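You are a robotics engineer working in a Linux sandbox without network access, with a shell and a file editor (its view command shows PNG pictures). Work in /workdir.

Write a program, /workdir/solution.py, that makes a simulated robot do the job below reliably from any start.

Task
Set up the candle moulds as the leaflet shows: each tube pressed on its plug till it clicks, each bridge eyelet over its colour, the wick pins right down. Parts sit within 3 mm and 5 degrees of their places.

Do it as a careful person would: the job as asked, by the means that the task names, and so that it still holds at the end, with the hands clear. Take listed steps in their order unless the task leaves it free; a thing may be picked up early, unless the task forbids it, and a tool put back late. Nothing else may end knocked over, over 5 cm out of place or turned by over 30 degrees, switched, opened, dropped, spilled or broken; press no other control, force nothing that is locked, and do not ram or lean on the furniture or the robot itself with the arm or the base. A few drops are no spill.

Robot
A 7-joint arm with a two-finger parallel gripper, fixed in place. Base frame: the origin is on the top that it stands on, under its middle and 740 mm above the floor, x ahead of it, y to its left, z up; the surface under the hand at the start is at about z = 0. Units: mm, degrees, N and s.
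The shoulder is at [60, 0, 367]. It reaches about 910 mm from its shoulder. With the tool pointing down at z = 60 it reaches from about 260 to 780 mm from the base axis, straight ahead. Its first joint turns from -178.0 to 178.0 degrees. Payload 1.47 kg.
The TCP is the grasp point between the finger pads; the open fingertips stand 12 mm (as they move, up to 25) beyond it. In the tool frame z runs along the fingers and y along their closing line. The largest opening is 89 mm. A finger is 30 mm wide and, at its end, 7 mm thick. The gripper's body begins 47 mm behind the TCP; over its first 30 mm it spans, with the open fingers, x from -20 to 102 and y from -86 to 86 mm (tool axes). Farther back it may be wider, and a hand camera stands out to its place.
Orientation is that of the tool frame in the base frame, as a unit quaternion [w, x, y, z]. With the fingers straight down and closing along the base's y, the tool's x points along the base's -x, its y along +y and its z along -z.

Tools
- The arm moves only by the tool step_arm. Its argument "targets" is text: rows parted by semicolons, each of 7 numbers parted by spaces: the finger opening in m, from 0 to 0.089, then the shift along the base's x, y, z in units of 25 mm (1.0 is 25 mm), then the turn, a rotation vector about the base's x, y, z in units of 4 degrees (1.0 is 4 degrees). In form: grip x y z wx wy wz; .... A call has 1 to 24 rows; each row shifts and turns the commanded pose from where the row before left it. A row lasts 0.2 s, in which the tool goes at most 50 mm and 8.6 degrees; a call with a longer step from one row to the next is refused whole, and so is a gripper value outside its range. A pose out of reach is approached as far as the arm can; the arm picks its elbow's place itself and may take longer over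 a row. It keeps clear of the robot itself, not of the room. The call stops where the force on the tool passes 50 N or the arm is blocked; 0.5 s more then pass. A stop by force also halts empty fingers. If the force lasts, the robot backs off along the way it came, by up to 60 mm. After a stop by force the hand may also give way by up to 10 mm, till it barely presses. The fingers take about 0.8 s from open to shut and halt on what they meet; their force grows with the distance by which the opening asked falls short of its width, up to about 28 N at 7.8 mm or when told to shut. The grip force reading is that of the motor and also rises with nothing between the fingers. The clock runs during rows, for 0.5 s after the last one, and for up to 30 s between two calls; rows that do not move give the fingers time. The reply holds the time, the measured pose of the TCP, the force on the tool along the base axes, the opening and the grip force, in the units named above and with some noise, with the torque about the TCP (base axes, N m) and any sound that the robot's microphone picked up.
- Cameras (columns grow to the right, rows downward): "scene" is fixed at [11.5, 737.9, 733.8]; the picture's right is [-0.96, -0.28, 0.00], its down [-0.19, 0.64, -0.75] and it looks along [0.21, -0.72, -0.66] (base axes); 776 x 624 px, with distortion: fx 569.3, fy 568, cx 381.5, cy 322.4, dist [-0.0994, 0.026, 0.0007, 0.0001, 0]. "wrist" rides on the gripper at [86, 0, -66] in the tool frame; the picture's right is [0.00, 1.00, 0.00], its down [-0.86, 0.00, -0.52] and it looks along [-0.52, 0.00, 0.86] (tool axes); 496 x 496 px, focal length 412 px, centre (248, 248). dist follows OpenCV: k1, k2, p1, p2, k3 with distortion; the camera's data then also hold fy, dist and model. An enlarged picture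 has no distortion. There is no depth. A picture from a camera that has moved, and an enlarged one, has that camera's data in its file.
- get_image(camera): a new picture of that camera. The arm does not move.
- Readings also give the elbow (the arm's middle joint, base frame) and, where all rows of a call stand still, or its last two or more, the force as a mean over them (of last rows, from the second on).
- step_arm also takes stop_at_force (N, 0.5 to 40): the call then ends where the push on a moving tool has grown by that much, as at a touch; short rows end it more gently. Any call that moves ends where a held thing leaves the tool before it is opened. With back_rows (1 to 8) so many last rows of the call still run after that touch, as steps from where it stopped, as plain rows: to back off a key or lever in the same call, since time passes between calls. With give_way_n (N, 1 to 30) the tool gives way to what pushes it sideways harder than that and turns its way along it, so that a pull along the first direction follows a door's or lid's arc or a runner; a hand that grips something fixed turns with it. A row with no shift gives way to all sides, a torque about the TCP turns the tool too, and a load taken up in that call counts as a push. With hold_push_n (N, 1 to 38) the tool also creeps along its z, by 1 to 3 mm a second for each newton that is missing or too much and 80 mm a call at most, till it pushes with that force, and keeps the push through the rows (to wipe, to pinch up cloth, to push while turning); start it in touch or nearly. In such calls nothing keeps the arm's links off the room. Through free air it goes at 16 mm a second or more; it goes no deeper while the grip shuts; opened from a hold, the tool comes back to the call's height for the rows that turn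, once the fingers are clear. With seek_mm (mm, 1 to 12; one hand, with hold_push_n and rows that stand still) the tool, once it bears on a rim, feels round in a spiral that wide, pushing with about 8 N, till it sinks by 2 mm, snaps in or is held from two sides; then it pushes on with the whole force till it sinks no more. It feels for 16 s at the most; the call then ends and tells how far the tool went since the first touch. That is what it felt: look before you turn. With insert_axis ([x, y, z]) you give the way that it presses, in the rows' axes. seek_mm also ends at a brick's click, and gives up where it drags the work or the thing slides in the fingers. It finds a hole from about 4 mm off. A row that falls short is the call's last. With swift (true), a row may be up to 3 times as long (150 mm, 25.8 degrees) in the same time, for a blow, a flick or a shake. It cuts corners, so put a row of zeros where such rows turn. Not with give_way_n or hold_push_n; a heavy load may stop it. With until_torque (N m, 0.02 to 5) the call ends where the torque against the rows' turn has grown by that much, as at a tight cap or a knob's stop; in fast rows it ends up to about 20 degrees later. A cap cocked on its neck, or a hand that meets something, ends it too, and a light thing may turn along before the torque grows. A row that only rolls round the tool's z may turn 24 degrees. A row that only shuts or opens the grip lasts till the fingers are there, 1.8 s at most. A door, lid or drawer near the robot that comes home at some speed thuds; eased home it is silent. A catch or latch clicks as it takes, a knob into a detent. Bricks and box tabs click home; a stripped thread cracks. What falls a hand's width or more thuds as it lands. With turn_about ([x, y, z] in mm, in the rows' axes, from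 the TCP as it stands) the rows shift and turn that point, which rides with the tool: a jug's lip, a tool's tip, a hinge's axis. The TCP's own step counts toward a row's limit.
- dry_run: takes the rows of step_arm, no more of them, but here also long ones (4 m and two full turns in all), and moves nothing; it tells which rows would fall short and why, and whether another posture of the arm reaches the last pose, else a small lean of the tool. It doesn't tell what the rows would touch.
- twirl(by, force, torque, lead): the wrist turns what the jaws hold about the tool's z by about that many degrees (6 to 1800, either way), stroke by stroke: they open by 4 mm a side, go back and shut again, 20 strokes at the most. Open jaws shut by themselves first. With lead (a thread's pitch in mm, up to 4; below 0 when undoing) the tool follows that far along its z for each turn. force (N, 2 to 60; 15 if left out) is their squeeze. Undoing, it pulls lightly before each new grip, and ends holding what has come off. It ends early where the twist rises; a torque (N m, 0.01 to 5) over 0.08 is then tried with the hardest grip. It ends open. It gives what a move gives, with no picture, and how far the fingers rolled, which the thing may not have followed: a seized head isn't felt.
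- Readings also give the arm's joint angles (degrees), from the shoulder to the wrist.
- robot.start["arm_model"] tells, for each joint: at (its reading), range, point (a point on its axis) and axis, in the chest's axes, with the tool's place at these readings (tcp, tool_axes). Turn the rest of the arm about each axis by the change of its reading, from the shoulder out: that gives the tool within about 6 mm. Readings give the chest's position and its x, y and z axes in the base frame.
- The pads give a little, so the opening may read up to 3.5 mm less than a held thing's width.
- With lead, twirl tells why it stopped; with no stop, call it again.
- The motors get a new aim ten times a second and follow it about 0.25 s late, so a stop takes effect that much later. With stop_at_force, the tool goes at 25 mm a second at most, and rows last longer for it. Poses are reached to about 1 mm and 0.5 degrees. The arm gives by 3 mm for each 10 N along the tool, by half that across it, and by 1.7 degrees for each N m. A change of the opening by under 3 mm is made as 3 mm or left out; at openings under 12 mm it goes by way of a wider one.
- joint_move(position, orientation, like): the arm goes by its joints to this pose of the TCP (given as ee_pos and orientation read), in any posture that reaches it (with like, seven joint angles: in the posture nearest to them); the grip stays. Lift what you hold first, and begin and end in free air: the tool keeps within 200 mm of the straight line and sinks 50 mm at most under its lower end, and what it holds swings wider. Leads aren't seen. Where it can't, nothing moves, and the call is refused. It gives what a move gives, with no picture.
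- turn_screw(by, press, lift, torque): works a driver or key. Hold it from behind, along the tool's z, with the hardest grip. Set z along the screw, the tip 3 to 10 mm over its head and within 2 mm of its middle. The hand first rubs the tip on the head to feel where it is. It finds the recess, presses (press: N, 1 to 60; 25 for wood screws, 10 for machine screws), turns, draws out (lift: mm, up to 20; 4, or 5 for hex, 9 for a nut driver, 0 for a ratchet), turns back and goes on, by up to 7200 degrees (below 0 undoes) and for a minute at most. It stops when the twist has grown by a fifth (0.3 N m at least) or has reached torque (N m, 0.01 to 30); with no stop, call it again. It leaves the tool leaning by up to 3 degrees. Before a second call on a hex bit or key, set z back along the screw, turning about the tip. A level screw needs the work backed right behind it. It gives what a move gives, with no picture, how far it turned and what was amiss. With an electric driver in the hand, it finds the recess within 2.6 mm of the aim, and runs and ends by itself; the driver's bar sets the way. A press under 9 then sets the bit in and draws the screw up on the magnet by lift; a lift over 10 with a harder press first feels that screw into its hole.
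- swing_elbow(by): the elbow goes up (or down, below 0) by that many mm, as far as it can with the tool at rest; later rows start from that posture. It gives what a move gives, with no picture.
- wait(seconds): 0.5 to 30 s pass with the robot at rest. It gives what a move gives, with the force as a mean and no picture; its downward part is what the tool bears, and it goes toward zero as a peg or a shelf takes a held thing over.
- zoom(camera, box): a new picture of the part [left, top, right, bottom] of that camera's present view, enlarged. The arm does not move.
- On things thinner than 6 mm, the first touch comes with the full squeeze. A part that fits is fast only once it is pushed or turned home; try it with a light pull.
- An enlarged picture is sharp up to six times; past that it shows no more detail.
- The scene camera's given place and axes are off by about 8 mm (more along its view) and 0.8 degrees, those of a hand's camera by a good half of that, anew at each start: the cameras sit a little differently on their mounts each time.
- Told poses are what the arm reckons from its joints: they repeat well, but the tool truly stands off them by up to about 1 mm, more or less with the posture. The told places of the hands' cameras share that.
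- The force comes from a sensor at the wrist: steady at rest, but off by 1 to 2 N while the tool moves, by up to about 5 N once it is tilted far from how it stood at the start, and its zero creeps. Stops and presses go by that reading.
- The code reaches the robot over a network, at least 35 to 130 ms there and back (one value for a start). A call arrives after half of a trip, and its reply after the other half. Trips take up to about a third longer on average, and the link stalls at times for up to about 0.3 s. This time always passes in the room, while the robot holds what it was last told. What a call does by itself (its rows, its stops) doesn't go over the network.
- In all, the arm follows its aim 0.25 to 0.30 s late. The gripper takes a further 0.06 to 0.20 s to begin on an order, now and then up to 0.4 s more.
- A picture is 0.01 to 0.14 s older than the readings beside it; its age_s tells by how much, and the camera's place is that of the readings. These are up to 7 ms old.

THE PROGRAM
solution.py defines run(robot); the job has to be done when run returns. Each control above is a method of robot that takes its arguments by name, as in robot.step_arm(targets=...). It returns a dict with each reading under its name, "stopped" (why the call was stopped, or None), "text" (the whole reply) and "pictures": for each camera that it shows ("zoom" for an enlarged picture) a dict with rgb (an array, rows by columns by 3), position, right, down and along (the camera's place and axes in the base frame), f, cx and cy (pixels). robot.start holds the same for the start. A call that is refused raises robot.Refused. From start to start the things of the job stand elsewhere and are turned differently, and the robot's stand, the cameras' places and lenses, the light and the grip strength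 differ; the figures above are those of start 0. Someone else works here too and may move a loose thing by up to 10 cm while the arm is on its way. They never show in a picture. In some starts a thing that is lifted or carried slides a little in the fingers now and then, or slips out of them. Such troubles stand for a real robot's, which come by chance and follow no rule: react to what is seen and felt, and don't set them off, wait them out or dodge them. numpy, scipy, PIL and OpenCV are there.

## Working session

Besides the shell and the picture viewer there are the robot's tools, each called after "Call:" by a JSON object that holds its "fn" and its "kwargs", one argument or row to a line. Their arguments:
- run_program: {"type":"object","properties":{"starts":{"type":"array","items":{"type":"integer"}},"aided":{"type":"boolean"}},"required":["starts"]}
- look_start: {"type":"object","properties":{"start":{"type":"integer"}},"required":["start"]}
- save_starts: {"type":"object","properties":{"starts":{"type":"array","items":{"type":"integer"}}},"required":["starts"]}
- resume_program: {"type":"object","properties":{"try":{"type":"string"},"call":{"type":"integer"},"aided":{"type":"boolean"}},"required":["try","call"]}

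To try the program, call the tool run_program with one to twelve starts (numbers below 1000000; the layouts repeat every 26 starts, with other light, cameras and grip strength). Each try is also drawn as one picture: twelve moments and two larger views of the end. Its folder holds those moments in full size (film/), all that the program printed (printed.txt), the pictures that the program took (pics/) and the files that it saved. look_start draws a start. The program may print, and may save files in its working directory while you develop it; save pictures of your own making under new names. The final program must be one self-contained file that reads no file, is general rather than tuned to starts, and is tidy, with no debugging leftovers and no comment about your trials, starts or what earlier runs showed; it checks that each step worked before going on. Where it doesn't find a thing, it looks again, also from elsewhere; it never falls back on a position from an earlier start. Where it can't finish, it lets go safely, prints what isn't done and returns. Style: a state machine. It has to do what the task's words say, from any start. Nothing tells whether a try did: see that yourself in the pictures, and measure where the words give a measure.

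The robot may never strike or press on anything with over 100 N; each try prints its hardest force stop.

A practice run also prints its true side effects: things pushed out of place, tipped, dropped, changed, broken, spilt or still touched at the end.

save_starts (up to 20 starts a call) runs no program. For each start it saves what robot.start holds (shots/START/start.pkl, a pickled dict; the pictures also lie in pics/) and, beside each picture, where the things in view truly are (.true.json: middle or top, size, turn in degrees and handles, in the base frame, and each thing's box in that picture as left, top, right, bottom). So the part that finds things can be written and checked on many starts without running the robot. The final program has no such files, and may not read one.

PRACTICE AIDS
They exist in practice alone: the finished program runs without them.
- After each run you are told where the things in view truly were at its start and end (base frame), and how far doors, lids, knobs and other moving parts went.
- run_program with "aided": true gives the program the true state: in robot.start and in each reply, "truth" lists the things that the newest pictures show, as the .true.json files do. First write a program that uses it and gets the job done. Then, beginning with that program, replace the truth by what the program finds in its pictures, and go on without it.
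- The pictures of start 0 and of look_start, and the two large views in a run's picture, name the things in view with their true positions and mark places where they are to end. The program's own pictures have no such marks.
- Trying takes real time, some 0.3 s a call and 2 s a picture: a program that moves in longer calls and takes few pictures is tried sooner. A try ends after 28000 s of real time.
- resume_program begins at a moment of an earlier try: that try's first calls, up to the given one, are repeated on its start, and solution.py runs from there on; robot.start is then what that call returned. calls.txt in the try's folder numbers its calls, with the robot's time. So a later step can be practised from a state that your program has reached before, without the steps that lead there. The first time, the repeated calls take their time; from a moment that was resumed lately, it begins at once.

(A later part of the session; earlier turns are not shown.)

```bash
cd /workdir; cat src/a_head.py src/b_kin.py src/c_body.py src/d_solids.py src/e_shapes.py
```

```text
"""Sets up the candle moulds: plugs, tubes, bridge and wick pins, in the leaflet's order.

Units are mm, degrees and N, in the robot's base frame unless a name says otherwise.
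"""
import collections
import contextlib
import copy
import itertools

import cv2
import numpy as np
from scipy import fft, ndimage
from scipy.spatial.transform import Rotation

# ---------------------------------------------------------------- geometry

EX, EY, EZ = np.eye(3)


class Trouble(Exception):
    """A step did not work."""


def norm(v):
    return np.linalg.norm(v, axis=-1)


def unit(v):
    v = np.asarray(v, float)
    return v / np.maximum(norm(v)[..., None], 1e-12)


def dot(a, b):
    return (a * b).sum(-1)


def wrap(angle):
    return (angle + 180.0) % 360.0 - 180.0


def angle_between(a, b):
    return np.degrees(np.arccos(np.clip(dot(unit(a), unit(b)), -1, 1)))


def bearing(v):
    return np.degrees(np.arctan2(v[..., 1], v[..., 0]))


def heading(angle):
    a = np.radians(angle)
    return np.stack([np.cos(a), np.sin(a), np.zeros_like(a)], -1)


def pose(position=(0, 0, 0), axes=None):
    """A 4x4 pose, or an array of them."""
    position = np.asarray(position, float)
    axes = np.eye(3) if axes is None else np.asarray(axes, float)
    out = np.zeros(np.broadcast_shapes(position.shape[:-1], axes.shape[:-2]) + (4, 4))
    out[..., :3, :3], out[..., :3, 3], out[..., 3, 3] = axes, position, 1
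    return out


def spin(vector):
    """The pose that turns about the origin by a rotation vector."""
    vector = np.asarray(vector, float)
    axes = Rotation.from_rotvec(vector.reshape(-1, 3), degrees=True).as_matrix()
    return pose(axes=axes.reshape(vector.shape[:-1] + (3, 3)))


def turn(axis, angle):
    return spin(np.asarray(angle, float)[..., None] * axis)


def inverse(t):
    axes = np.swapaxes(t[..., :3, :3], -1, -2)
    return pose(-(axes @ t[..., :3, 3:])[..., 0], axes)


def apply(t, points):
    return np.asarray(points, float) @ np.swapaxes(t[..., :3, :3], -1, -2) + (
        t[..., None, :3, 3] if t.ndim > 2 else t[:3, 3])


def origin(t):
    return t[..., :3, 3]


def z_axis(t):
    return t[..., :3, 2]


def shifted(t, by):
    return pose(by) @ t


def rotation_between(a, b):
    """The rotation vector that turns the axes of pose a into those of pose b."""
    return Rotation.from_matrix(b[:3, :3] @ a[:3, :3].T).as_rotvec(degrees=True)


def moved(t, shift, rotation):
    """Pose t, turned about its own origin and shifted."""
    return pose(origin(t) + shift, spin(rotation)[..., :3, :3] @ t[:3, :3])


def blend(a, b, shares):
    shares = np.asarray(shares, float)[..., None]
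    return moved(a, shares * (origin(b) - origin(a)), shares * rotation_between(a, b))


def along(position, axis):
    """A pose with this z axis, and its x axis level."""
    z = unit(axis)
    x = np.cross(EZ, z)
    x = unit(x) if norm(x) > 1e-6 else EX
    return pose(position, np.stack([x, np.cross(z, x), z], -1))


def flat(x, y, z, yaw):
    return pose(np.stack(np.broadcast_arrays(x, y, z), -1)) @ turn(EZ, yaw)


def grid(*values):
    return [v.ravel().astype(float) for v in np.meshgrid(*values, indexing="ij")]


def spread_out(points, distance):
    """The points that are not within a distance of an earlier one."""
    kept = []
    for point in points:
        if all(norm(point - other) > distance for other in kept):
            kept.append(point)
    return kept

# ---------------------------------------------------------------- the arm's kinematics

SHOULDER = np.array([60.0, 0.0, 367.0])
JOINT_POINTS = SHOULDER + np.array([[0, 0, 0], [0, 0, 0], [0, 0, 293], [52.5, 0, 293], [-25, 0, 635.5],
                                    [-25, 0, 635.5], [-101, 0, 732.5]])
JOINT_AXES = np.array([EZ, EY, EZ, EY, EZ, EY, EZ])
TOOL_AT_ZERO = pose(SHOULDER + [-101, 0, 882.3], np.diag([-1.0, -1.0, 1.0]))
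JOINT_LOW = np.array([-175, -116, -175, -3, -175, -95, -175.0])
JOINT_HIGH = np.array([175, 118, 175, 181, 175, 178, 175.0])


def link_poses(joints):
    """How each of the seven links has moved from the zero posture."""
    joints = np.asarray(joints, float)
    t, out = np.eye(4), []
    for i, (point, axis) in enumerate(zip(JOINT_POINTS, JOINT_AXES)):
        t = t @ pose(point) @ turn(axis, joints[..., i]) @ pose(-point)
        out.append(t)
    return out


def tool_pose(joints):
    return link_poses(joints)[6] @ TOOL_AT_ZERO


def postures(tool, last):
    """The elbow-up joint angles for tool poses, given the last joint's angle; NaN where out of reach."""
    last = np.asarray(last, float)
    c, s = np.cos(np.radians(last))[..., None], np.sin(np.radians(last))[..., None]
    z6 = z_axis(tool) + 0 * c
    x6 = -c * tool[..., :3, 0] + s * tool[..., :3, 1]
    y6 = np.cross(z6, x6)
    span = origin(tool) - 246.8 * z6 + 76 * x6 - SHOULDER
    length = norm(span)
    upper, lower = np.array([52.5, 293.0]), np.array([-77.5, 342.5])
    with np.errstate(invalid="ignore", divide="ignore"):
        bend = np.arccos((length ** 2 - upper @ upper - lower @ lower) / (2 * norm(upper) * norm(lower)))
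        q4 = bend + np.arctan2(*upper) - np.arctan2(*lower)
        span_x = upper[0] * np.cos(q4) - upper[1] * np.sin(q4) + lower[0]
        span_z = upper[0] * np.sin(q4) + upper[1] * np.cos(q4) + lower[1]
        a, b = dot(span, x6), dot(span, z6)
        swing = np.arccos(span_z / np.hypot(a, b))
        both = []
        for phase in (np.arctan2(a, b) + swing, np.arctan2(a, b) - swing):
            z4 = np.sin(phase)[..., None] * x6 + np.cos(phase)[..., None] * z6
            x4 = (span - span_z[..., None] * z4) / span_x[..., None]
            y4 = np.cross(z4, x4)
            z3 = np.cos(q4)[..., None] * z4 - np.sin(q4)[..., None] * x4
            side = np.cross(EZ, z3)
            side = unit(side * np.where(dot(side, y4) < 0, -1, 1)[..., None])
            ahead = np.cross(side, EZ)
            q1 = np.arctan2(ahead[..., 1], ahead[..., 0])
            q2 = np.arctan2(dot(z3, ahead), z3[..., 2])
            q3 = np.arctan2(dot(np.cross(side, y4), z3), dot(side, y4))
            q5 = np.arctan2(-dot(y6, x4), dot(y6, y4))
            joints = np.degrees(np.stack([q1, q2, q3, q4, q5, -phase, np.radians(last) + 0 * q1], -1))
            joints[..., 5] = wrap(joints[..., 5])
            both.append((joints, y4[..., 0] * -span[..., 1] + y4[..., 1] * span[..., 0]))
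    return np.where((both[0][1] > both[1][1])[..., None], both[0][0], both[1][0])


def follow(joints, tool):
    """The joint angles that the arm comes to on moving its tool to a pose; NaN where it does not get there."""
    for _ in range(40):
        poses = np.concatenate([tool_pose(joints + np.vstack([np.zeros(7), 0.01 * np.eye(7)])), [tool]])
        turns = Rotation.from_matrix(poses[1:, :3, :3] @ poses[0, :3, :3].T).as_rotvec(degrees=True)
        changes = np.hstack([origin(poses[1:]) - origin(poses[0]), 4 * turns])
        if norm(changes[7]) < 0.3:
            return joints
        slopes = changes[:7] / 0.01
        step = slopes @ np.linalg.solve(slopes.T @ slopes + 0.1 * np.eye(6), changes[7])
        joints = joints + step * min(1, 8 / np.abs(step).max())
    return joints * np.nan


def joint_margin(joints):
    return np.nan_to_num(np.minimum(joints - JOINT_LOW, JOINT_HIGH - joints).min(-1), nan=-99)


# ---------------------------------------------------------------- the robot's shape, as balls

# Link number, middle (from the shoulder, in the zero posture) and radius.
ARM_BALLS = np.array([
    [3, 30, 0, 250, 50], [3, 52, -10, 293, 52], [4, 52, -75, 293, 52], [4, 15, -65, 345, 48],
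    [4, -25, -45, 400, 48], [4, -25, -10, 445, 48], [5, -25, -10, 490, 44], [5, -25, -40, 535, 48],
    [5, -25, -58, 585, 32], [5, -25, -58, 635, 40], [6, -25, -5, 635, 48], [6, -30, 25, 640, 53],
    [6, -63, 0, 645, 50], [6, -101, 0, 625, 44], [6, -101, 0, 660, 44], [6, -101, 0, 700, 43]], float)
SHOULDER_BALL = np.array([0, 92, 11, 50.0])


def finger_reach(opening):
    """How far the fingertips stand beyond the TCP: the linkage swings them forward as it shuts."""
    return 12.3 + np.sqrt(55 ** 2 - (opening / 2 - 9) ** 2) - 42.04


def finger_balls(opening):
    face, tip = opening / 2, finger_reach(opening)
    swing = np.array([face - 9, tip + 29.74]) / 55
    elbow = np.array([35, -90.7]) + 45 * swing + 22 * np.array([swing[1], -swing[0]])
    balls = [(x, face + 3.5, tip - back, 3.5) for x in (-12.5, -6, 0, 6, 12.5) for back in (3.2, 9)]
    balls += [(x, face + 6, tip - back, 6) for x in (-10.5, 0, 10.5) for back in (16, 25, 34)]
    balls += [(x, face + 12, tip - 45, 9) for x in (-9, 9)]
    balls += [(0, face + 20, tip - 52, 12), (0, face + 26, tip - 62, 12), (0, *elbow, 12)]
    balls = np.array(balls)
    return np.vstack([balls, balls * [1, -1, 1, 1]])


HOUSING_BALLS = np.array(
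    [(x, y, -58, 12) for x in (-9, 9) for y in (-38, -19, 0, 19, 38)]
    + [(0, y, z, r) for y in (-26, 0, 26) for z, r in ((-80, 27), (-105, 31))]
    + [(0, y, -132, 38) for y in (-12, 12)] + [(0, 0, -160, 40), (0, 48, -163, 14), (0, -48, -163, 14)]
    + [(-42, y, z, 15) for y in (-9, 9) for z in (-90, -115)]
    + [(92, 0, -78, 26), (68, 0, -100, 13), (48, 0, -114, 13)], float)


def hand_balls(opening):
    return np.vstack([finger_balls(opening), HOUSING_BALLS])


def arm_balls(links):
    """The middles of the arm's balls, from the elbow to the flange."""
    return np.stack([links[int(b[0]) - 1][..., :3, :] @ np.append(SHOULDER + b[1:4], 1) for b in ARM_BALLS], -2)

# ---------------------------------------------------------------- solids and the parts' shapes


class Solid:
    """A box, or a cylinder round its z axis."""

    def __init__(self, frame, half, is_round):
        self.frame, self.half, self.is_round = frame, np.array(half, float), is_round
        self.back = inverse(frame)

    def placed(self, t, grow=0.0):
        return Solid(t @ self.frame, self.half + grow, self.is_round)

    def distance(self, points):
        p = np.abs(points @ self.back[:3, :3].T + self.back[:3, 3])
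        x, y, z = (p[..., i] - self.half[i] for i in range(3))
        if self.is_round:
            x = y = np.hypot(p[..., 0], p[..., 1]) - self.half[0]
            outside = np.hypot(np.maximum(x, 0), np.maximum(z, 0))
        else:
            outside = np.sqrt(np.maximum(x, 0) ** 2 + np.maximum(y, 0) ** 2 + np.maximum(z, 0) ** 2)
        return outside + np.minimum(np.maximum(np.maximum(x, y), z), 0)

    def outline(self):
        """Points on its side faces, about a centimetre apart."""
        x, y, z = (np.linspace(-half, half, int(half / 5) + 2) for half in self.half)
        if self.is_round:
            angles, z = grid(np.linspace(0, 360, 4 * int(self.half[0] / 5 + 1), endpoint=False), z)
            return apply(self.frame, self.half[0] * heading(angles) + z[:, None] * EZ)
        return apply(self.frame, np.column_stack(grid(x, y[[0, -1]], z)))

    def within(self, eye, aim, cone):
        """Whether it may reach into the cone of a half angle round a line of sight."""
        way, size = origin(self.frame) - eye, norm(self.half)
        return norm(way) <= size or angle_between(way, aim) < cone + np.degrees(np.arcsin(size / norm(way)))

    def crossing(self, start, end):
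        """At what share of the way from start to end a line enters; inf where it misses."""
        a = start @ self.back[:3, :3].T + self.back[:3, 3]
        d = (end - start) @ self.back[:3, :3].T + 1e-9
        near, far = (-self.half - a) / d, (self.half - a) / d
        enter, leave = np.minimum(near, far).max(-1), np.maximum(near, far).min(-1)
        if self.is_round:
            dd, ad = dot(d[..., :2], d[..., :2]), dot(a[..., :2], d[..., :2])
            square = ad ** 2 - dd * (dot(a[..., :2], a[..., :2]) - self.half[0] ** 2)
            root = np.sqrt(np.maximum(square, 0))
            enter, leave = np.maximum(enter, (-ad - root) / dd), np.minimum(leave, (-ad + root) / dd)
        return np.where((enter < leave) & (leave > 0) & (enter < 1), enter, np.inf)


def box(x, y, z):
    spans = np.array([x, y, z], float)
    return Solid(pose(spans.mean(1)), np.abs(spans[:, 1] - spans[:, 0]) / 2, False)


def cylinder(radius, low, high, x=0.0, y=0.0):
    return Solid(pose((x, y, (low + high) / 2)), (radius, radius, (high - low) / 2), True)


def hidden(solids, eye, points):
    out = np.zeros(np.broadcast_shapes(np.shape(eye), points.shape)[:-1], bool)
    if np.ndim(eye) == 1 and out.size:
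        rays = unit(points - eye).reshape(-1, 3)
        aim = rays.mean(0)
        cone = angle_between(rays, aim).max()
        solids = [solid for solid in solids if solid.within(eye, aim, cone)]
    for solid in solids:
        out |= np.isfinite(solid.crossing(eye, points))
    return out


def box_edges(solid):
    edges = []
    for corner in itertools.product((-1, 1), repeat=3):
        for i in range(3):
            if corner[i] < 0:
                edges.append(apply(solid.frame, solid.half * [corner, np.where(np.arange(3) == i, 1, corner)]))
    return edges


class Shape:
    """What a thing fills, and the edges by which it is seen.

    rings are circles (x, z, radius) round the z direction, barrels are cylinders (x, radius, low, high)
    seen by their outline, and lines are straight edges.
    """

    def __init__(self, solids, rings=(), barrels=(), lines=(), spacing=2.5):
        self.solids, self.rings, self.barrels, self.lines, self.spacing = solids, rings, barrels, lines, spacing
        self.cores = [solid.placed(np.eye(4), -0.15) for solid in solids]

    def curves(self, eye):
        """Points and tangents of each edge, for an eye given in the shape's own frame."""
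        for x, z, radius in self.rings:
            spokes = heading(np.linspace(0, 360, max(20, int(6.3 * radius / self.spacing)), endpoint=False))
            yield [x, 0, z] + radius * spokes, np.cross(EZ, spokes)
        lines = list(self.lines)
        for x, radius, low, high in self.barrels:
            to_eye = eye[:2] - [x, 0]
            if norm(to_eye) > 1.3 * radius:
                for side in (-1, 1):
                    spoke = radius * heading(bearing(to_eye) + side * np.degrees(np.arccos(radius / norm(to_eye))))
                    lines.append((spoke + [x, 0, low], spoke + [x, 0, high]))
        for a, b in np.array(lines, float):
            count = int(np.clip(norm(b - a) / self.spacing, 2, 60))
            yield a + (np.arange(count)[:, None] + 0.5) / count * (b - a), np.tile(unit(b - a), (count, 1))

    def edges(self, eye):
        """The points and tangents of the edges that the shape itself does not hide, and their curves' numbers."""
        points, tangents = zip(*self.curves(eye))
        numbers = np.repeat(np.arange(len(points)), [len(p) for p in points])
        points, tangents = np.vstack(points), np.vstack(tangents)
        shown = ~hidden(self.cores, eye, points) & (norm(np.cross(tangents, unit(points - eye))) > 0.3)
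        return points[shown], tangents[shown], numbers[shown]


COLOURS = ("red", "yellow", "teal")
TUBE_RADIUS = dict(zip(COLOURS, (16.0, 20.0, 24.0)))
SEAT_X = dict(zip(COLOURS, (-70.0, -6.0, 66.0)))
STAND_TOP, SEAT_FLOOR, POST_X, POST_SHOULDER, POST_TOP = 25.0, 20.0, 118.0, 108.0, 124.0
FLANGE_TOP, PLUG_HEIGHT, TUBE_LENGTH, BAND = 14.0, 22.0, 70.0, (52.0, 62.0)
BRIDGE_THICKNESS, PIN_NECK, PIN_LENGTH = 10.0, 92.0, 110.0
BOARD_TOP, REST_TOP, HOLDER_TOP, HOLDERS = 8.0, 16.0, 53.0, ((-60.0, 35.0), (0.0, 35.0), (60.0, 35.0))


def plug_shape(radius):
    flange, spigot = radius + 1.5, radius - 2.7
    return Shape([cylinder(flange, 0, FLANGE_TOP), cylinder(spigot, FLANGE_TOP, 20), cylinder(spigot - 1.3, 20, 22)],
                 rings=[(0, 0, flange), (0, FLANGE_TOP, flange), (0, FLANGE_TOP, spigot), (0, 20, spigot),
                        (0, PLUG_HEIGHT, spigot - 1.3)],
                 barrels=[(0, flange, 0, FLANGE_TOP), (0, spigot, FLANGE_TOP, 20)], spacing=2.0)


def tube_shape(radius):
    return Shape([cylinder(radius, 0, TUBE_LENGTH)],
                 rings=[(0, z, r) for z in (0, TUBE_LENGTH) for r in (radius, radius - 1.6)]
                 + [(0, z, radius + 0.3) for z in BAND],
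                 barrels=[(0, radius, 0, TUBE_LENGTH)], spacing=2.0)


def stand_shape():
    base = box((-132, 132), (-42, 42), (0, STAND_TOP))
    posts = [(x, r, low, high) for x in (-POST_X, POST_X)
             for r, low, high in ((7.0, STAND_TOP, POST_SHOULDER), (4.0, POST_SHOULDER, POST_TOP - 1))]
    rings = [(SEAT_X[c], STAND_TOP, TUBE_RADIUS[c] + 3.3) for c in COLOURS]
    rings += [(x, z, r) for x in (-POST_X, POST_X) for z, r in ((POST_SHOULDER, 7.0), (POST_TOP, 3.0))]
    return Shape([base] + [cylinder(r, low, high, x) for x, r, low, high in posts], rings, posts,
                 [edge for edge in box_edges(base) if edge[:, 2].min() > 0])


def bridge_shape():
    bar = box((-130, 130), (-10, 10), (0, BRIDGE_THICKNESS))
    rings = [(SEAT_X[c], BRIDGE_THICKNESS, r) for c in COLOURS for r in (7.5, 4.3)]
    rings += [(x, z, 4.7) for x in (-POST_X, POST_X) for z in (0, BRIDGE_THICKNESS)]
    return Shape([bar], rings, lines=box_edges(bar))


def pin_shape():
    return Shape([cylinder(1.5, 0, PIN_NECK), cylinder(7.5, 94.5, 107.5), cylinder(5, 107.5, PIN_LENGTH)],
                 rings=[(0, 94.5, 7.5), (0, 107.5, 7.5), (0, PIN_LENGTH, 5)],
                 barrels=[(0, 1.5, 2, PIN_NECK), (0, 7.5, 94.5, 107.5)], spacing=1.5)


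def board_shape(length, width, holders=(), rests=()):
    """A felt board with a wooden rim."""
    slab = box((-length / 2, length / 2), (-width / 2, width / 2), (0, BOARD_TOP))
    felt = Solid(slab.frame, slab.half - [5, 5, 0], False)
    return Shape([slab] + [cylinder(8, 0, HOLDER_TOP, x, y) for x, y in holders] + list(rests),
                 lines=[edge for edge in box_edges(felt) if edge[:, 2].min() > 0], spacing=4)


def leaflet_shape():
    """A card that leans back (toward +y) from its lower edge on the x axis, on two props and a flat foot."""
    lean = turn(EX, 60)
    card = box((-210, 210), (0, 303), (-3, 0))
    return Shape([card.placed(lean), box((-210, 210), (10, 193), (0, 2)), box((-175, 175), (70, 175), (0, 110))],
                 lines=[apply(lean, edge) for edge in box_edges(card) if edge[:, 2].min() > -1], spacing=6)


PLUG = {c: plug_shape(TUBE_RADIUS[c]) for c in COLOURS}
TUBE = {c: tube_shape(TUBE_RADIUS[c]) for c in COLOURS}
STAND, BRIDGE, PIN, LEAFLET = stand_shape(), bridge_shape(), pin_shape(), leaflet_shape()
TUBE_BOARD = board_shape(180, 230)
PIN_BOARD = board_shape(270, 140, HOLDERS, [box((x - 7, x + 7), (-55, -15), (0, REST_TOP)) for x in (-38, 38)])
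```

```bash
cd /workdir; cat src/f_vision.py src/g_space.py
```

```text
# ---------------------------------------------------------------- pictures

CAMERA_IN_TOOL = pose((86.3, 0, -66.5), np.array([[0, -0.856, -0.517], [1, 0, 0], [0, -0.517, 0.856]]))


def finger_solids(opening):
    """What the fingers hide, in the tool frame."""
    face, tip = opening / 2, finger_reach(opening)
    return [box((-x, x), (side * (face - 0.7), side * (face + thick)), (tip + low, tip + high))
            for side in (-1, 1) for x, thick, low, high in ((17, 8.5, -14, 0.8), (17, 15, -42, -10), (17, 45, -75, -36))]


class View:
    """A picture with the camera that took it; mount is the correction of the camera's told pose."""

    def __init__(self, picture, mount=None, screens=()):
        self.rgb = np.asarray(picture["rgb"])[..., :3].astype(np.float32)
        axes = np.stack([picture["right"], picture["down"], picture["along"]], -1)
        self.told = pose(picture["position"], Rotation.from_matrix(axes).as_matrix())
        self.f, self.middle = picture["f"], np.array([picture["cx"], picture["cy"]]) - 0.5
        self.size = np.array(self.rgb.shape[1::-1])
        self.screens = list(screens)
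        self.cache = {}
        self.remount(np.eye(4) if mount is None else mount)

    def remount(self, mount):
        self.pose = self.told @ mount
        self.eye = origin(self.pose)

    def depth(self, points):
        return (points - self.eye) @ z_axis(self.pose)

    def project(self, points):
        p = (points - self.eye) @ self.pose[:3, :3]
        return self.middle + self.f * p[..., :2] / np.maximum(p[..., 2:], 1e-3)

    def rays(self, pixels):
        slopes = (np.asarray(pixels, float) - self.middle) / self.f
        return slopes @ self.pose[:3, :2].T + z_axis(self.pose)

    def at_height(self, pixels, z):
        rays = self.rays(pixels)
        return self.eye + rays * ((z - self.eye[2]) / np.minimum(rays[..., 2], -1e-3))[..., None]

    def shows(self, points, blockers=(), border=2):
        pixels = self.project(points)
        inside = ((pixels > border) & (pixels < self.size - 1 - border)).all(-1)
        inside[inside] = ~hidden(self.screens + list(blockers), self.eye, points[inside])
        return inside

    def tones(self, blur):
        """The picture's log brightness and two log colour ratios, blurred."""
        blur = round(blur, 1)
        if blur not in self.cache:
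            r, g, b = np.moveaxis(np.log(cv2.GaussianBlur(self.rgb, (0, 0), blur) + 8), -1, 0)
            self.cache[blur] = np.dstack([(r + g + b) / 3, r - g, b - g])
        return self.cache[blur]

    def sharpened(self, tiles):
        """The view at twice the size, pieced together from enlarged pictures that overlap."""
        out = copy.copy(self)
        out.f, out.middle, out.size, out.cache = 2 * self.f, 2 * self.middle + 0.5, 2 * self.size, {}
        whole = cv2.resize(self.rgb, None, fx=2, fy=2, interpolation=cv2.INTER_CUBIC)
        total, weights = 1e-6 * whole, 1e-6
        for tile in tiles:
            scale = out.f / tile.f
            placing = np.column_stack([scale * np.eye(2), out.middle - scale * tile.middle])
            inset = np.minimum(*(np.minimum(i, i[::-1, ::-1]) for i in np.indices(tile.rgb.shape[:2]))) + 0.5
            weight = cv2.warpAffine(inset.clip(0, 40).astype(np.float32), placing, tuple(out.size))[..., None]
            rgb = cv2.warpAffine(tile.rgb, placing, tuple(out.size), flags=cv2.INTER_CUBIC,
                                 borderMode=cv2.BORDER_REPLICATE)
            gain = (weight * whole).sum((0, 1)) / (weight * rgb).sum((0, 1)).clip(1)
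            total, weights = total + weight * gain * rgb, weights + weight
        out.rgb = (total / weights).clip(0, 255).astype(np.float32)
        return out


def sample(image, pixels):
    rows = np.asarray(pixels, np.float32).reshape(-1, 2)
    count, width = len(rows), 1024
    rows = np.vstack([rows, np.zeros((width - count % width, 2), np.float32)]).reshape(-1, width, 2)
    values = cv2.remap(image, np.clip(rows, -9, 9999), None, cv2.INTER_LINEAR, borderMode=cv2.BORDER_REPLICATE)
    return values.reshape(-1, *image.shape[2:])[:count].reshape(pixels.shape[:-1] + image.shape[2:])


# ---------------------------------------------------------------- fitting a shape's edges to pictures

HALF_SCAN = 16


class Scan:
    """How strong the picture's edges are along short lines across a shape's expected edges."""

    def __init__(self, view, shape, at, reach, blockers):
        points, tangents, numbers = shape.edges(apply(inverse(at), view.eye))
        shown = view.shows(apply(at, points), blockers, border=6)
        self.view, self.own, self.numbers = view, points[shown], numbers[shown]
        self.points = apply(at, self.own)
        self.count = len(self.points)
        if self.count == 0:
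            return
        self.pixels = view.project(self.points)
        tangents = unit(view.project(self.points + 0.1 * tangents[shown] @ at[:3, :3].T) - self.pixels)
        self.normals = tangents[:, ::-1] * [-1, 1]
        self.per_mm = view.f / np.median(view.depth(self.points))
        self.step = max(0.6, reach * self.per_mm / HALF_SCAN)
        across = np.arange(-HALF_SCAN - 1, HALF_SCAN + 2)[:, None, None] * self.step * self.normals[:, None, None]
        beside = np.linspace(-1, 1, 5)[:, None] * max(2.0, 0.6 * self.per_mm) * tangents[:, None, None]
        tones = sample(view.tones(max(0.8, 0.6 * self.step)), self.pixels[:, None, None] + across + beside).mean(2)
        slope = (tones[:, 2:] - tones[:, :-2]) * [1, 0.8, 0.6]
        self.strength = norm(slope)
        self.noise = 0.012 + 1.5 * np.percentile(self.strength, 35)

    def support(self, width):
        """For each place on each line, how well an edge there agrees with the picture."""
        s = self.strength
        peaks = (s >= ndimage.maximum_filter1d(s, 3, axis=1)) * s ** 2 / (s ** 2 + (1.5 * self.noise) ** 2)
        peaks *= 0.6 + 0.4 * s / s.max(1, keepdims=True).clip(1e-6)
        peaks[:, [0, -1]] = 0
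        places = np.arange(s.shape[1])
        spread = np.exp(-0.5 * ((places[:, None] - places) / width) ** 2)
        support = (peaks[:, :, None] * spread).max(1)
        support[:, [0, -1]] = support.mean(1, keepdims=True) * 0.5
        return support

    def nearest(self, width):
        """The offset (pixels) of the best edge near the middle of each line, and how far it is trusted."""
        s = self.strength
        inner, before, after = s[:, 1:-1], s[:, :-2], s[:, 2:]
        offsets = np.arange(1 - HALF_SCAN, HALF_SCAN) + np.clip(
            0.5 * (after - before) / np.maximum(2 * inner - before - after, 1e-9), -0.5, 0.5)
        offsets = offsets * self.step
        trust = ((inner >= before) & (inner > after)) * inner ** 2 / (inner ** 2 + (1.5 * self.noise) ** 2)
        best = (trust * np.sqrt(inner) * np.exp(-0.5 * (offsets / width) ** 2)).argmax(1)
        rows = np.arange(self.count)
        return offsets[rows, best], trust[rows, best]

    def slopes(self, frame):
        """Pixels across each edge for a shift (mm) and a turn (degrees) of the shape in a frame's axes."""
        view = self.view
        across = self.normals @ view.pose[:3, :2].T * view.f
        across -= dot(self.normals, self.pixels - view.middle)[:, None] * z_axis(view.pose)
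        across /= view.depth(self.points)[:, None]
        levers = np.radians(np.cross(self.points - origin(frame), across))
        return np.hstack([across @ frame[:3, :3], levers @ frame[:3, :3]])


def nudge(frame, change):
    """The motion that a shift and a turn in a frame's axes amount to."""
    return frame @ pose(change[:3]) @ spin(change[3:]) @ inverse(frame)


def search_edges(scans, frame, spread):
    """The change within about spread that lays the most expected edges on seen ones."""
    random = np.random.default_rng(0)
    slopes = [scan.slopes(frame) / scan.step for scan in scans]

    def scores(changes, supports):
        total = 0
        for slope, support in zip(slopes, supports):
            places = np.clip(changes @ slope.T + HALF_SCAN + 0.5, 0, 2 * HALF_SCAN).astype(int)
            total = total + support[np.arange(len(support)), places].sum(1)
        return total / sum(map(len, slopes)) - 0.004 * ((changes / spread) ** 2).sum(1)

    changes = np.vstack([np.zeros(6), random.normal(size=(2500, 6)) * spread * random.uniform(0.4, 1.2, (2500, 1))])
    for width, keep, jitter in ((2.2, 40, 0.25), (1.6, 20, 0.12), (1.1, 8, 0.06), (0.9, 1, 0.0)):
        best = changes[np.argsort(-scores(changes, [scan.support(width) for scan in scans]))[:keep]]
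        changes = np.vstack([best, np.repeat(best, 800 // keep, 0) + random.normal(size=(800, 6)) * spread * jitter])
    return best[0]


def edge_equations(scan, width):
    """Each edge point's offset from the seen edge (pixels), and its weight."""
    width = max(width * scan.per_mm, 1.0)
    offsets, trust = scan.nearest(width)
    return offsets, trust * np.exp(-0.5 * (offsets / width) ** 2) / (0.7 ** 2 + (0.12 * scan.per_mm) ** 2)


def agreeing(scan):
    """How many edge points lie on a seen edge, given that the camera may be a little off its place."""
    offsets, trust = scan.nearest(max(0.4 * scan.per_mm, 1.5))
    shifts = np.column_stack(grid(*[np.linspace(-0.6, 0.6, 5)] * 2)) * scan.per_mm
    near = np.abs(offsets - shifts @ scan.normals.T) < max(0.35 * scan.per_mm, 1.2)
    return (near & (trust > 0.3)).sum(1).max()


def fit(shape, at, views, spread, frame=None, blockers=(), reaches=(6.0, 2.5)):
    """Moves pose at till the shape's edges lie on those in the views; also gives the share that do.

    spread is how far it may be off: a shift and a turn along the axes of frame.
    """
    frame = pose(origin(at)) if frame is None else frame
    spread = np.maximum(np.array(spread, float), 1e-4)

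    def scan_all(reach):
        scans = [Scan(view, shape, at, reach, blockers) for view in views]
        return [scan for scan in scans if scan.count >= 5]

    total = np.zeros(6)
    for reach in reaches:
        scans = scan_all(reach)
        if scans:
            change = search_edges(scans, frame, spread * reach / reaches[0])
            motion = nudge(frame, change)
            at, frame, total = motion @ at, motion @ frame, total + change
    for width in (0.6, 0.45, 0.3, 0.3, 0.2, 0.2):
        scans = scan_all(1.2)
        if not scans:
            break
        slopes = np.vstack([scan.slopes(frame) for scan in scans])
        offsets, weights = np.hstack([edge_equations(scan, width) for scan in scans])
        normal = slopes.T @ (slopes * weights[:, None]) / 6 + np.diag(spread ** -2)
        change = np.linalg.solve(normal, slopes.T @ (offsets * weights) / 6 - total / spread ** 2)
        motion = nudge(frame, change)
        at, frame, total = motion @ at, motion @ frame, total + change
    return at, sum(map(agreeing, scans)) / (sum(scan.count for scan in scans) + 4)


def calibrate(shape, at, sightings):
    """The camera's mount and the pose of a shape that stands level on the table, and how much play they leave.

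    sightings holds views from different places, each with the shape's pose as fitted to it alone.
    """
    rows = []
    for view, seen in sightings:
        scan = Scan(view, shape, seen, 1.2, ())
        offsets, weights = edge_equations(scan, 0.2)
        rows.append((view, scan.own, scan.pixels + offsets[:, None] * scan.normals, scan.normals, np.sqrt(weights / 6)))
    spread = np.array([4, 4, 6, 0.6, 0.6, 0.6, 50, 50, 10] + [0.3, 0.3, 0.3, 0.04, 0.04, 0.04] * len(rows))

    def unpack(x):
        return nudge(np.eye(4), x[:6]), at @ flat(x[6], x[7], 0, x[8])

    def misses(x):
        mount, place = unpack(x)
        out = [x / spread]
        for (view, own, pixels, normals, weights), play in zip(rows, x[9:].reshape(-1, 6)):
            view.remount(mount @ nudge(np.eye(4), play))
            out.append(dot(view.project(apply(place, own)) - pixels, normals) * weights)
        return np.concatenate(out)

    x = np.zeros(len(spread))
    for _ in range(3):
        now = misses(x)
        slopes = np.stack([misses(x + 1e-3 * step) - now for step in np.eye(len(x))], -1) / 1e-3
        x -= np.linalg.lstsq(slopes, now, rcond=None)[0]
    return *unpack(x), np.abs(x[9:] / spread[9:]).max()


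# ---------------------------------------------------------------- free space

TABLE = box((-1500, 1500), (-1500, 1500), (-100, 0))
ROBOT_BASE = [box((-135, 135), (-130, 215), (68, 100)), cylinder(125, 0, 68), cylinder(35, 100, 1200, -100, 170),
              cylinder(65, 100, 115, SHOULDER[0]), cylinder(52, 100, 430, SHOULDER[0])]
BODY_MARGIN, FAR = 7.0, 60.0


def gaps(points, radii, solids):
    """The least distance of each set of balls from each solid, up to FAR."""
    out = np.full(points.shape[:-2] + (len(solids),), FAR)
    if out.size:
        middle = points.reshape(-1, points.shape[-2], 3).mean(0)
        scatter = norm(points - middle).reshape(-1, len(radii)).max(0) + radii
        for i, solid in enumerate(solids):
            near = solid.distance(middle) < scatter + FAR
            if near.any():
                out[..., i] = np.minimum((solid.distance(points[..., near, :]) - radii[near]).min(-1), FAR)
    return out


def crowding(gap):
    """A cost that grows as things come near, and is infinite where they would touch."""
    return np.where(gap.min(-1) > 0.8, (np.maximum(0, 1 - gap / 12) ** 3).sum(-1) * 20, np.inf)


def awkwardness(joints):
    """A cost for an elbow swung out, a twisted wrist, a stretched arm and joints near their ends."""
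    base, shoulder, roll, elbow, twist, wrist, hand = np.moveaxis(joints, -1, 0)
    swing, margin = np.abs(roll * np.sin(np.radians(shoulder))), joint_margin(joints)
    cost = ((roll / 40) ** 2 + (swing / 12) ** 2 + (twist / 100) ** 2 + (twist / 115) ** 6 + (hand / 170) ** 2
            + 5 * np.maximum(0, 1 - margin / 12) ** 2 + 8 * np.maximum(0, 1 - elbow / 50) ** 2
            + (0.5 + 6 * np.sin(np.radians(twist)) ** 2) * np.maximum(0, 1 - np.abs(wrist) / 20))
    return np.where((margin > 2) & (np.abs(base) < 140) & (swing < 30) & (shoulder > -55), cost, np.inf)


class Space:
    """The obstacles, as met by the arm with a given finger opening and the points of a load in the tool frame."""

    def __init__(self, solids, opening, load=()):
        self.solids = [TABLE] + [solid.placed(np.eye(4), BODY_MARGIN) for solid in ROBOT_BASE] + list(solids)
        self.balls = np.vstack([hand_balls(opening)] + [np.append(point, 1.0) for point in load])

    def hand_gaps(self, tools):
        return gaps(apply(tools, self.balls[:, :3]), self.balls[:, 3], self.solids)

    def arm_gaps(self, joints):
        """The arm's gaps; the one to the table also stands for that between the shoulder and the arm or hand."""
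        links = link_poses(joints)
        middles, shoulder = arm_balls(links), links[0][..., None, :3, :] @ np.append(SHOULDER + SHOULDER_BALL[:3], 1)
        found = gaps(middles, ARM_BALLS[:, 4] + 2, self.solids)
        middles = np.concatenate([middles, apply(links[6] @ TOOL_AT_ZERO, self.balls[:, :3])], -2)
        radii = np.append(ARM_BALLS[:, 4], self.balls[:, 3]) + SHOULDER_BALL[3] + BODY_MARGIN + 2
        found[..., 0] = np.minimum(found[..., 0], (norm(middles - shoulder) - radii).min(-1))
        return found

    def gaps(self, joints):
        return np.minimum(self.hand_gaps(tool_pose(joints)), self.arm_gaps(joints))

    def rate(self, *stops):
        """Postures from which the tool can go through rows of poses, and a cost for awkward and crowded ones."""
        trials = np.stack([postures(tools[:, None], np.arange(-160, 161, 8.0)) for tools in stops])
        costs = awkwardness(trials).mean(0) + np.nan_to_num(np.abs(trials - trials[0]).max((0, -1)) / 30) ** 2
        rows, rated = np.arange(len(costs)), np.zeros(costs.shape, bool)
        for breadth in (0, 1, 3, 8):
            fresh = ~rated & np.isfinite(costs) & (costs <= costs.min(1, keepdims=True) + breadth)
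            fresh &= ~rated[rows, costs.argmin(1), None]
            costs[fresh] += crowding(self.arm_gaps(trials[:, fresh])).max(0)
            rated |= fresh
        costs[~rated] = np.inf
        return trials[0, rows, costs.argmin(1)], costs.min(1)

    def is_free(self, start, goal):
        """Whether a move by the joints keeps its distance from things, the more so the farther from its ends."""
        shares = np.linspace(0, 1, int(np.abs(goal - start).max() / 2) + 3)[:, None]
        found, slack = self.gaps(start + shares * (goal - start)), 0.4 * norm(goal - start)
        needed = np.minimum(found[0] + slack * shares, found[-1] + slack * (1 - shares)) - 1.5
        return (found >= needed.clip(None, 15)).all()

    def is_straight(self, start, goal):
        """Whether the hand can go straight between two poses without coming much nearer to things."""
        found = self.hand_gaps(blend(start, goal, np.linspace(0, 1, int(norm(origin(goal) - origin(start)) / 8) + 5)))
        ends = found[[0, -1]].min(0)
        return found[-1].min() > min(found[0].min(), 1) - 0.3 and (found >= ends - 0.3 * np.abs(ends) - 0.3).all(
            where=found < 10)

    def ways_out(self, joints):
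        """Postures to which the tool can go straight, up and toward where the arm has room, with their costs."""
        tool, ways = tool_pose(joints), [(0, joints)]
        outward = (origin(tool) - SHOULDER) * [1, 1, 0]
        for rise, pull in itertools.product((30, 60, 100, 150, 220, 320), (0, 0.35, 0.8)):
            shift = rise * EZ + pull * (380 * unit(outward) - outward)
            if self.is_straight(tool, shifted(tool, shift)):
                way = follow(joints, shifted(tool, shift))
                if joint_margin(way) > 2 and self.arm_gaps(np.array([way, (way + joints) / 2])).min() > 0:
                    ways.append((0.5 * norm(shift) + rise, way))
        return ways

    def route(self, start, goal):
        """The postures to pass by the joints, having gone straight to the first; as low as may be."""
        if self.is_free(start, goal):
            return [start, goal]
        pairs = sorted(itertools.product(self.ways_out(start), self.ways_out(goal)), key=lambda p: p[0][0] + p[1][0])
        for (_, a), (_, b) in pairs:
            if self.is_free(a, b):
                return [a, b]
        random = np.random.default_rng(0)
        for scatter in np.linspace(0.3, 2, 600):
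            (_, a), (_, b) = pairs[random.integers(len(pairs))]
            between = (a + b) / 2 + scatter * random.normal(size=7) * [20, 20, 20, 25, 35, 35, 35]
            if (np.isfinite(awkwardness(between)) and self.gaps(between[None]).min() > 20
                    and self.is_free(a, between) and self.is_free(between, b)):
                return [a, between, b]
        raise Trouble("there is no free way for the arm")
```

```bash
cd /workdir; cat src/h_arm.py src/i_find.py; cat dev/wrap.py
```

```text
# ---------------------------------------------------------------- the arm

WIDE_OPEN, GENTLE_STEP, LIFT_STEP = 89.0, 12.0, 2.5
LONGEST_LEG = np.array([50, 45, 60, 60, 80, 70, 170])
WRIST_CAMERA = {"f": 412.0, "middle": 248.0, "size": 496}


class Arm:
    """Moves the robot and keeps its last readings."""

    def __init__(self, robot):
        self.robot = robot
        self.mount, self.calibrated = np.eye(4), False
        self.sounds = ""
        self.read(robot.start)
        self.aim, self.grip = self.tool, min(self.opening, WIDE_OPEN)

    def read(self, reply):
        w, x, y, z = reply["orientation"]
        self.tool = pose(reply["ee_pos"], Rotation.from_quat([x, y, z, w]).as_matrix())
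        self.joints = np.array(reply["joint angles"], float)
        self.opening, self.squeeze = reply["opening"], reply["grasp_force"]
        self.force = np.array(reply.get("mean force", reply["wrist_force"]), float)
        self.stopped = reply.get("stopped")

    def call(self, name, **arguments):
        try:
            reply = getattr(self.robot, name)(**arguments)
        except self.robot.Refused as refusal:
            raise Trouble(f"{name} was refused: {refusal}") from refusal
        self.sounds += str(reply.get("heard", ""))
        return reply

    def rows(self, target, step, still):
        shift, rotation = origin(target) - origin(self.aim), rotation_between(self.aim, target)
        count = int(np.ceil(max(norm(shift) / step, norm(rotation) / 6) - 1e-3))
        steps = [np.append(shift / 25, rotation / 4) / max(count, 1)] * count + [np.zeros(6)] * still
        return [" ".join(f"{value:.5f}" for value in (self.grip / 1000, *row)) for row in steps or [np.zeros(6)]]

    def line(self, target, step=20.0, still=1, **options):
        """Moves the tool straight to a pose; tells whether it got there without a stop."""
        rows, start = self.rows(target, step, still), self.aim
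        for first in range(0, len(rows), 24):
            self.read(self.call("step_arm", targets=";".join(rows[first:first + 24]), **options))
            if self.stopped:
                way = origin(target) - origin(start)
                share = dot(origin(self.tool) - origin(start), way) / max(dot(way, way), 1e-9)
                self.aim = blend(start, target, share) if "row's line" in self.stopped else self.tool
                return False
        self.aim = target
        return True

    def shift(self, by, **options):
        return self.line(shifted(self.aim, by), **options)

        self.grip = float(np.clip(opening, 0, WIDE_OPEN))
        self.line(self.aim, still=3)

    def glide(self, target, step=25.0):
        if not self.line(target, step):
            raise Trouble(f"the arm stopped on its way: {self.stopped}")

    def travel(self, goal, halvings=3):
        """Goes to a posture in legs that stay near the straight line, and halves those that are refused."""
        start = self.joints
        legs = int(np.abs((goal - start) / LONGEST_LEG).max()) + 1
        for joints in np.linspace(start, goal, legs + 1)[1:]:
            target = tool_pose(joints)
            x, y, z, w = Rotation.from_matrix(target[:3, :3]).as_quat().tolist()
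            try:
                reply = self.call("joint_move", position=origin(target).tolist(), orientation=[w, x, y, z],
                                  like=joints.tolist())
            except Trouble:
                if halvings == 0:
                    raise
                self.travel((self.joints + joints) / 2, halvings - 1)
                self.travel(joints, halvings - 1)
                continue
            self.read(reply)
            self.aim = self.tool if self.stopped else target
            if self.stopped:
                raise Trouble(f"the arm stopped on its way: {self.stopped}")

    def convey(self, goal):
        """Goes to a posture slowly, by the way that the joints would take."""
        for joints in np.linspace(self.joints, goal, int(np.abs(goal - self.joints).max() / 12) + 2)[1:]:
            way = follow(self.joints, tool_pose(joints))
            if joint_margin(way) > 3 and np.abs(way - joints).max() < 12:
                self.glide(tool_pose(joints), GENTLE_STEP)
            if np.abs(self.joints - joints).max() > 4:
                self.travel(joints)

    def rest(self, seconds):
        self.read(self.call("wait", seconds=seconds))

    def settle(self, target):
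        """Goes to a pose, and makes up for what the arm falls short of it."""
        self.line(target, still=2)
        for _ in range(3):
            shift, rotation = origin(target) - origin(self.tool), rotation_between(self.tool, target)
            if norm(shift) > 6 or norm(rotation) > 3 or self.stopped:
                raise Trouble("the arm did not reach its pose")
            if norm(shift) < 0.45 and norm(rotation) < 0.2:
                break
            self.line(moved(self.aim, 0.8 * shift, 0.8 * rotation), still=2)

    def holds(self, width):
        return self.squeeze > 4 and -4.5 < self.opening - width < 2.5

    def view(self, reply, name):
        slack = 0.0 if self.calibrated else 5.0
        screens = [solid.placed(self.tool, slack) for solid in finger_solids(self.opening)]
        return View(reply["pictures"][name], self.mount, screens + ROBOT_BASE)

    def look(self):
        return self.view(self.call("get_image", camera="wrist"), "wrist")

    def zoom(self, left, top, side):
        return self.view(self.call("zoom", camera="wrist", box=[left, top, left + side, top + side]), "zoom")

    def look_sharp(self):
        whole = self.look()
        side = int(whole.size[0]) // 2 + 12
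        corners = itertools.product((0, int(whole.size[0]) - side), repeat=2)
        return whole.sharpened([self.zoom(left, top, side) for left, top in corners])

    def look_at(self, points, margin):
        """A picture of some points and a margin round them, enlarged as far as they allow."""
        f, middle, size = WRIST_CAMERA.values()
        local = apply(inverse(self.tool @ CAMERA_IN_TOOL @ self.mount), np.reshape(points, (-1, 3)))
        depth = local[:, 2:].clip(20)
        pixels, border = middle + f * local[:, :2] / depth, f * margin / depth
        low, high = (pixels - border).min(0).clip(0, size), (pixels + border).max(0).clip(0, size)
        side = int(np.clip((high - low).max(), size / 6, size))
        if side > 0.75 * size:
            return self.look_sharp()
        return self.zoom(*(int(value) for value in np.clip((low + high - side) / 2, 0, size - side)), side)


# ---------------------------------------------------------------- finding the large, level things

CELL, MAP_CORNER, MAP_CELLS = 3.0, np.array([-300.0, -960.0]), (400, 640)


def above(value, limit, softness):
    return np.clip(0.5 + (value - limit) / (2 * softness), 0, 1)


def edge_feature(tones):
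    """The doubled angle of the edge in each cell, as a complex number of length up to one."""
    across, down = np.gradient(tones * [1, 1.5, 1.5], axis=(0, 1))
    doubled = ((across + 1j * down) ** 2).sum(-1)
    return doubled / (np.abs(doubled) + 0.06 ** 2)


def dark_grey(tones):
    return above(tones[..., 2], -0.1, 0.06) * above(-tones[..., 0], -4.85, 0.2)


def paper_white(tones):
    return above(tones[..., 2], -0.16, 0.06) * above(tones[..., 0], 4.95, 0.25)


def level_map(views, z, feature):
    """A feature of the views, laid on the level plane at height z."""
    x, y = np.indices(MAP_CELLS) * CELL + MAP_CORNER[:, None, None]
    points = np.dstack([x, y, np.full(MAP_CELLS, z)])
    total, weights = 0, 0.01
    for view in views:
        shown = np.kron(view.shows(points[2::4, 2::4], border=6), np.ones((4, 4)))
        weight = shown * ((view.eye[2] - z) / norm(points - view.eye)) ** 4
        total = total + weight * feature(sample(view.tones(1.0), view.project(points)))
        weights = weights + weight
    return total / weights


def edge_layer(shape, z):
    """A shape's edges at height z, as a layer: the feature, its height, points, weights and how fast they turn."""
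    points, tangents, _ = shape.edges(np.array([0.0, -300.0, 3000.0]))
    near = np.abs(points[:, 2] - z) < 4
    return edge_feature, z, points[near], -np.exp(2j * np.radians(bearing(tangents[near]))) / near.sum(), 2


def face_layer(feature, z, half_x, half_y, middle_y=0.0, border=0.0):
    """A rectangle that shows a feature, with a border that does not."""
    x, y = grid(np.arange(-half_x - 21, half_x + 22, 6), np.arange(-half_y - 21, half_y + 22, 6))
    outside = np.maximum(np.abs(x) - half_x, np.abs(y) - half_y)
    weights = 0.8 * (outside < 0) / (outside < 0).sum() - border * (outside > 6) / (outside > 6).sum()
    return feature, z, np.stack([x, y + middle_y, 0 * x], -1), weights, 0


LAYERS = {
    STAND: [edge_layer(STAND, STAND_TOP), face_layer(dark_grey, STAND_TOP, 132, 42, border=0.8)],
    TUBE_BOARD: [edge_layer(TUBE_BOARD, BOARD_TOP), face_layer(dark_grey, BOARD_TOP, 85, 110, border=0.8)],
    PIN_BOARD: [edge_layer(PIN_BOARD, BOARD_TOP), face_layer(dark_grey, BOARD_TOP, 130, 65, border=0.8)],
    LEAFLET: [edge_layer(LEAFLET, 0), edge_layer(LEAFLET, 262), face_layer(paper_white, 40, 210, 24, 23),
              face_layer(paper_white, 222, 210, 24, 128)]}


def search_level(layers, views, count):
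    """The poses on the table at which a thing's layers agree best with the views, with their scores."""
    blur = ndimage.fourier_gaussian(np.ones(MAP_CELLS), 1.0)
    spectra = [(fft.fft2(level_map(views, z, feature)) * blur).astype(np.complex64) for feature, z, *_ in layers]
    best, best_yaw = np.full(MAP_CELLS, -np.inf), np.zeros(MAP_CELLS)
    for yaw in np.arange(0, 360, 2.5):
        product = 0
        for spectrum, (_, _, points, weights, rate) in zip(spectra, layers):
            template = np.zeros(MAP_CELLS, np.complex64)
            cells = np.round(apply(turn(EZ, yaw), points)[:, :2] / CELL).astype(int)
            np.add.at(template, tuple(cells.T), weights * np.exp(1j * rate * np.radians(yaw)))
            product = product + spectrum * fft.fft2(template).conj()
        score = fft.ifft2(product).real
        best_yaw[score > best], best = yaw, np.maximum(score, best)
    peaks = np.argwhere(best == ndimage.maximum_filter(best, 21))
    peaks = sorted(map(tuple, peaks), key=lambda cell: -best[cell])[:count]
    return [(flat(*(MAP_CORNER + CELL * np.array(cell)), 0, best_yaw[cell]), best[cell]) for cell in peaks]


def find_furniture(views):
    """The likeliest poses of the leaflet, the stand and the two boards, none on top of another."""
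    shapes = (STAND, TUBE_BOARD, PIN_BOARD)
    choices = [choice for choice in itertools.product(*(search_level(LAYERS[shape], views, 5) for shape in shapes))
               if all(norm(origin(a[0]) - origin(b[0])) > 150 for a, b in itertools.combinations(choice, 2))]
    if not choices:
        raise Trouble("the stand and the boards were not found")
    found = dict(zip(shapes, max(choices, key=lambda choice: sum(score for _, score in choice))))
    found[LEAFLET] = search_level(LAYERS[LEAFLET], views, 1)[0]
    return found


def find_clutter(views):
    """Boxes round the large heaps of coloured cloth."""
    def vivid(tones):
        return ((tones[..., 2] > 0.22) | (tones[..., 1] < -0.35)).astype(float)

    mask = ndimage.binary_opening(ndimage.binary_closing(level_map(views, 45, vivid) > 0.5, iterations=3), iterations=4)
    labels, count = ndimage.label(mask)
    heaps = []
    for label in range(1, count + 1):
        points = np.argwhere(labels == label) * CELL + MAP_CORNER
        if len(points) * CELL ** 2 > 5000:
            (x, y), (length, width), yaw = cv2.minAreaRect(points.astype(np.float32))
            heaps.append(Solid(flat(x, y, 38, yaw), (length / 2 + 18, width / 2 + 18, 38), False))
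    return heaps


def find_bare_table(views):
    """Places where the table lies bare all round."""
    def wood_or_mat(tones):
        return ((tones[..., 2] < -0.12) & (tones[..., 2] > -0.6)).astype(float)

    clear = ndimage.distance_transform_edt(level_map(views, 0, wood_or_mat) > 0.5) * CELL
    cells = np.argwhere(clear[::10, ::10] > 55) * 10
    return np.column_stack([cells * CELL + MAP_CORNER, np.zeros(len(cells))])


def fit_stand(at, views):
    """The camera's mount and the stand's pose, from views of it; None where too few of them agree."""
    def fit_all(guess):
        return [fit(STAND, guess, [view], (8, 8, 6, 0.6, 0.6, 1.5), reaches=(18, 8, 2.5)) for view in views]

    trials = [(guess, fit_all(guess)) for guess in (at, at @ turn(EZ, 180))]
    at, fits = max(trials, key=lambda trial: max(agreement for _, agreement in trial[1]))
    for _ in range(3):
        good = [(view, seen) for view, (seen, agreement) in zip(views, fits) if agreement > 0.66]
        if not good:
            break
        mount, at, play = calibrate(STAND, at, good)
        if len(good) >= 4 and play < 4:
            return mount, at
        for view in views:
            view.remount(mount)
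        fits = fit_all(at)
    return None
import pickle as _pickle, time as _time, traceback as _tb
class Recorder:
    def __init__(s, robot):
        s._r=robot; s.start=robot.start; s.Refused=robot.Refused; s.log=[('start',{},s.slim(robot.start))]; s.truth={}; s.t=0
    def slim(s,r):
        r=dict(r)
        if r.get('pictures'): r['pictures']={k:dict(p,rgb=int(np.asarray(p['rgb'])[::7,::7,:3].sum())) for k,p in r['pictures'].items()}
        return r
    def __getattr__(s,name):
        def f(**kw):
            try: r=getattr(s._r,name)(**kw)
            except s.Refused as e:
                s.log.append((name,kw,{'refused':str(e)})); TRACE[-1:]==[f'  !refused {name} {e}'] or TR(f'  !refused {name} {e}'); raise
            s.log.append((name,kw,s.slim(r))); s.t=r.get('time_s',s.t)
            if r.get('stopped') and 'as was asked' not in r['stopped']: TR(f"  !{len(s.log)-1} {name} stopped: {r['stopped'][:90]}")
            if r.get('heard'): TR(f"  !{len(s.log)-1} heard {r['heard']} F={r.get('wrist_force')}")
            return r
        return f
TRACE=[]
def TR(t): TRACE.append(t)
_fit=fit; FITS=[]
def fit(shape,at,views,*a,**k):
    r=_fit(shape,at,views,*a,**k); FITS.append((shape,at,views,r)); return r
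def _r(v): return np.round(v,1).tolist()
def traced(job,robot,name):
    f=getattr(job,name)
    def g():
        if robot.t>1900 and name!='finish': TR('CUT'); return None
        n=len(robot.log); FITS.clear(); t=_time.time(); k=len(TRACE); note=''
        try: return f()
        except Trouble as e: note=f' TROUBLE {e}'; raise
        except ValueError: note=' TROUBLE '+_tb.format_exc(); raise
        finally:
            p=job.part
            if name in('reach','carry','aim','let_go','inspect','finish_part'):
                note=note+''.join(f' [{r[1]:.2f} d{_r(origin(r[0])-origin(at))} r{norm(rotation_between(at,r[0])):.1f}]'.replace(', ',',') for _,at,_,r in FITS)
            if name=='put' and job.held is not None: note=f' h={job.arm.tool[2,3]-(job.goal@inverse(job.held))[2,3]:.1f} calls={len(robot.log)-n}'+note
            if name=='take': note=' park'*job.parking+f' open={job.arm.opening} lean={angle_between(z_axis(job.arm.tool),-EZ):.0f}'+note
            if name=='calibrate': note=f" mount {_r(origin(job.arm.mount))} {np.round(rotation_between(np.eye(4),job.arm.mount),2)} stand {_r(origin(job.world.poses['stand'])[:2])} {bearing(job.world.poses['stand'][:3,0]):.1f}"+note
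            if name=='take_stock': note=f' missing {[q.name for q in job.missing()]}'+note
            if name!='choose' or note: TRACE.insert(k,f"{n} {robot.t:.0f}s {name} {p.name[:10] if p else ''}{note}")
    g.__name__=name
    setattr(job,name,g)
def final(log):
    """true end state relative to the stand, where the run is aided"""
    T={}; pins=[]
    for n,k,r in log:
        ts=r.get('truth',[])
        for t in ts: T[t['name']]=t
        if any(t['name']=='wick pin' for t in ts): pins=(pins+[t for t in ts if t['name']=='wick pin'])[-9:]
    if 'candle mould stand' not in T: return ''
    st=T['candle mould stand']; B=inverse(flat(*st['centre'][:2],0,st['yaw'])); o=''
    for names,z in ((['red mould plug','yellow mould plug','teal mould plug'],31),(['slim mould tube','middle mould tube','stout mould tube'],69),(['pin bridge'],113)):
        for n,x in zip(names,(-70,-6,66) if len(names)>1 else (0,)):
            d=apply(B,np.array(T[n]['centre'],float))-(x,0,z) if n in T else np.full(3,99.)
            o+=f" {n[:3]}:{norm(d[:2]):.0f},{d[2]:.0f}"+(f"/{T[n]['tilt']}" if n in T and T[n]['tilt'] else '')
    for x in (-70,-6,66):
        d,t=min(((apply(B,np.array(t['centre'],float))-(x,0,81),t) for t in pins[::-1]),key=lambda e:norm(e[0])//4,default=(np.full(3,99.),{'tilt':0}))
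        o+=f" pin:{norm(d[:2]):.0f},{d[2]:.0f}"+(f"/{t['tilt']}" if t['tilt'] else '')
    return o
def run(robot):
    import builtins; globals()['print']=lambda m,*a: None if str(m).startswith('Setback') else builtins.print(m,*a)
    robot=Recorder(robot); job=Job(robot); t0=_time.time()
    for name in 'survey calibrate take_stock search inspect choose reach take carry choose_other_place aim put let_go finish_part get_free finish'.split():
        if hasattr(job,name): traced(job,robot,name)
    try: job.run()
    except Exception: TR(_tb.format_exc()); print('CRASH')
    TR('FINAL '+final(robot.log))
    TR(f'end {robot.t:.0f}s real {_time.time()-t0:.0f}s calls {len(robot.log)}')
    open('trace.txt','w').write('\n'.join(TRACE)+'\n')
    if not (type(robot._r).__name__=='Replay'): _pickle.dump(robot.log,open('log.pkl','wb'))
    return job if (type(robot._r).__name__=='Replay') else None
```

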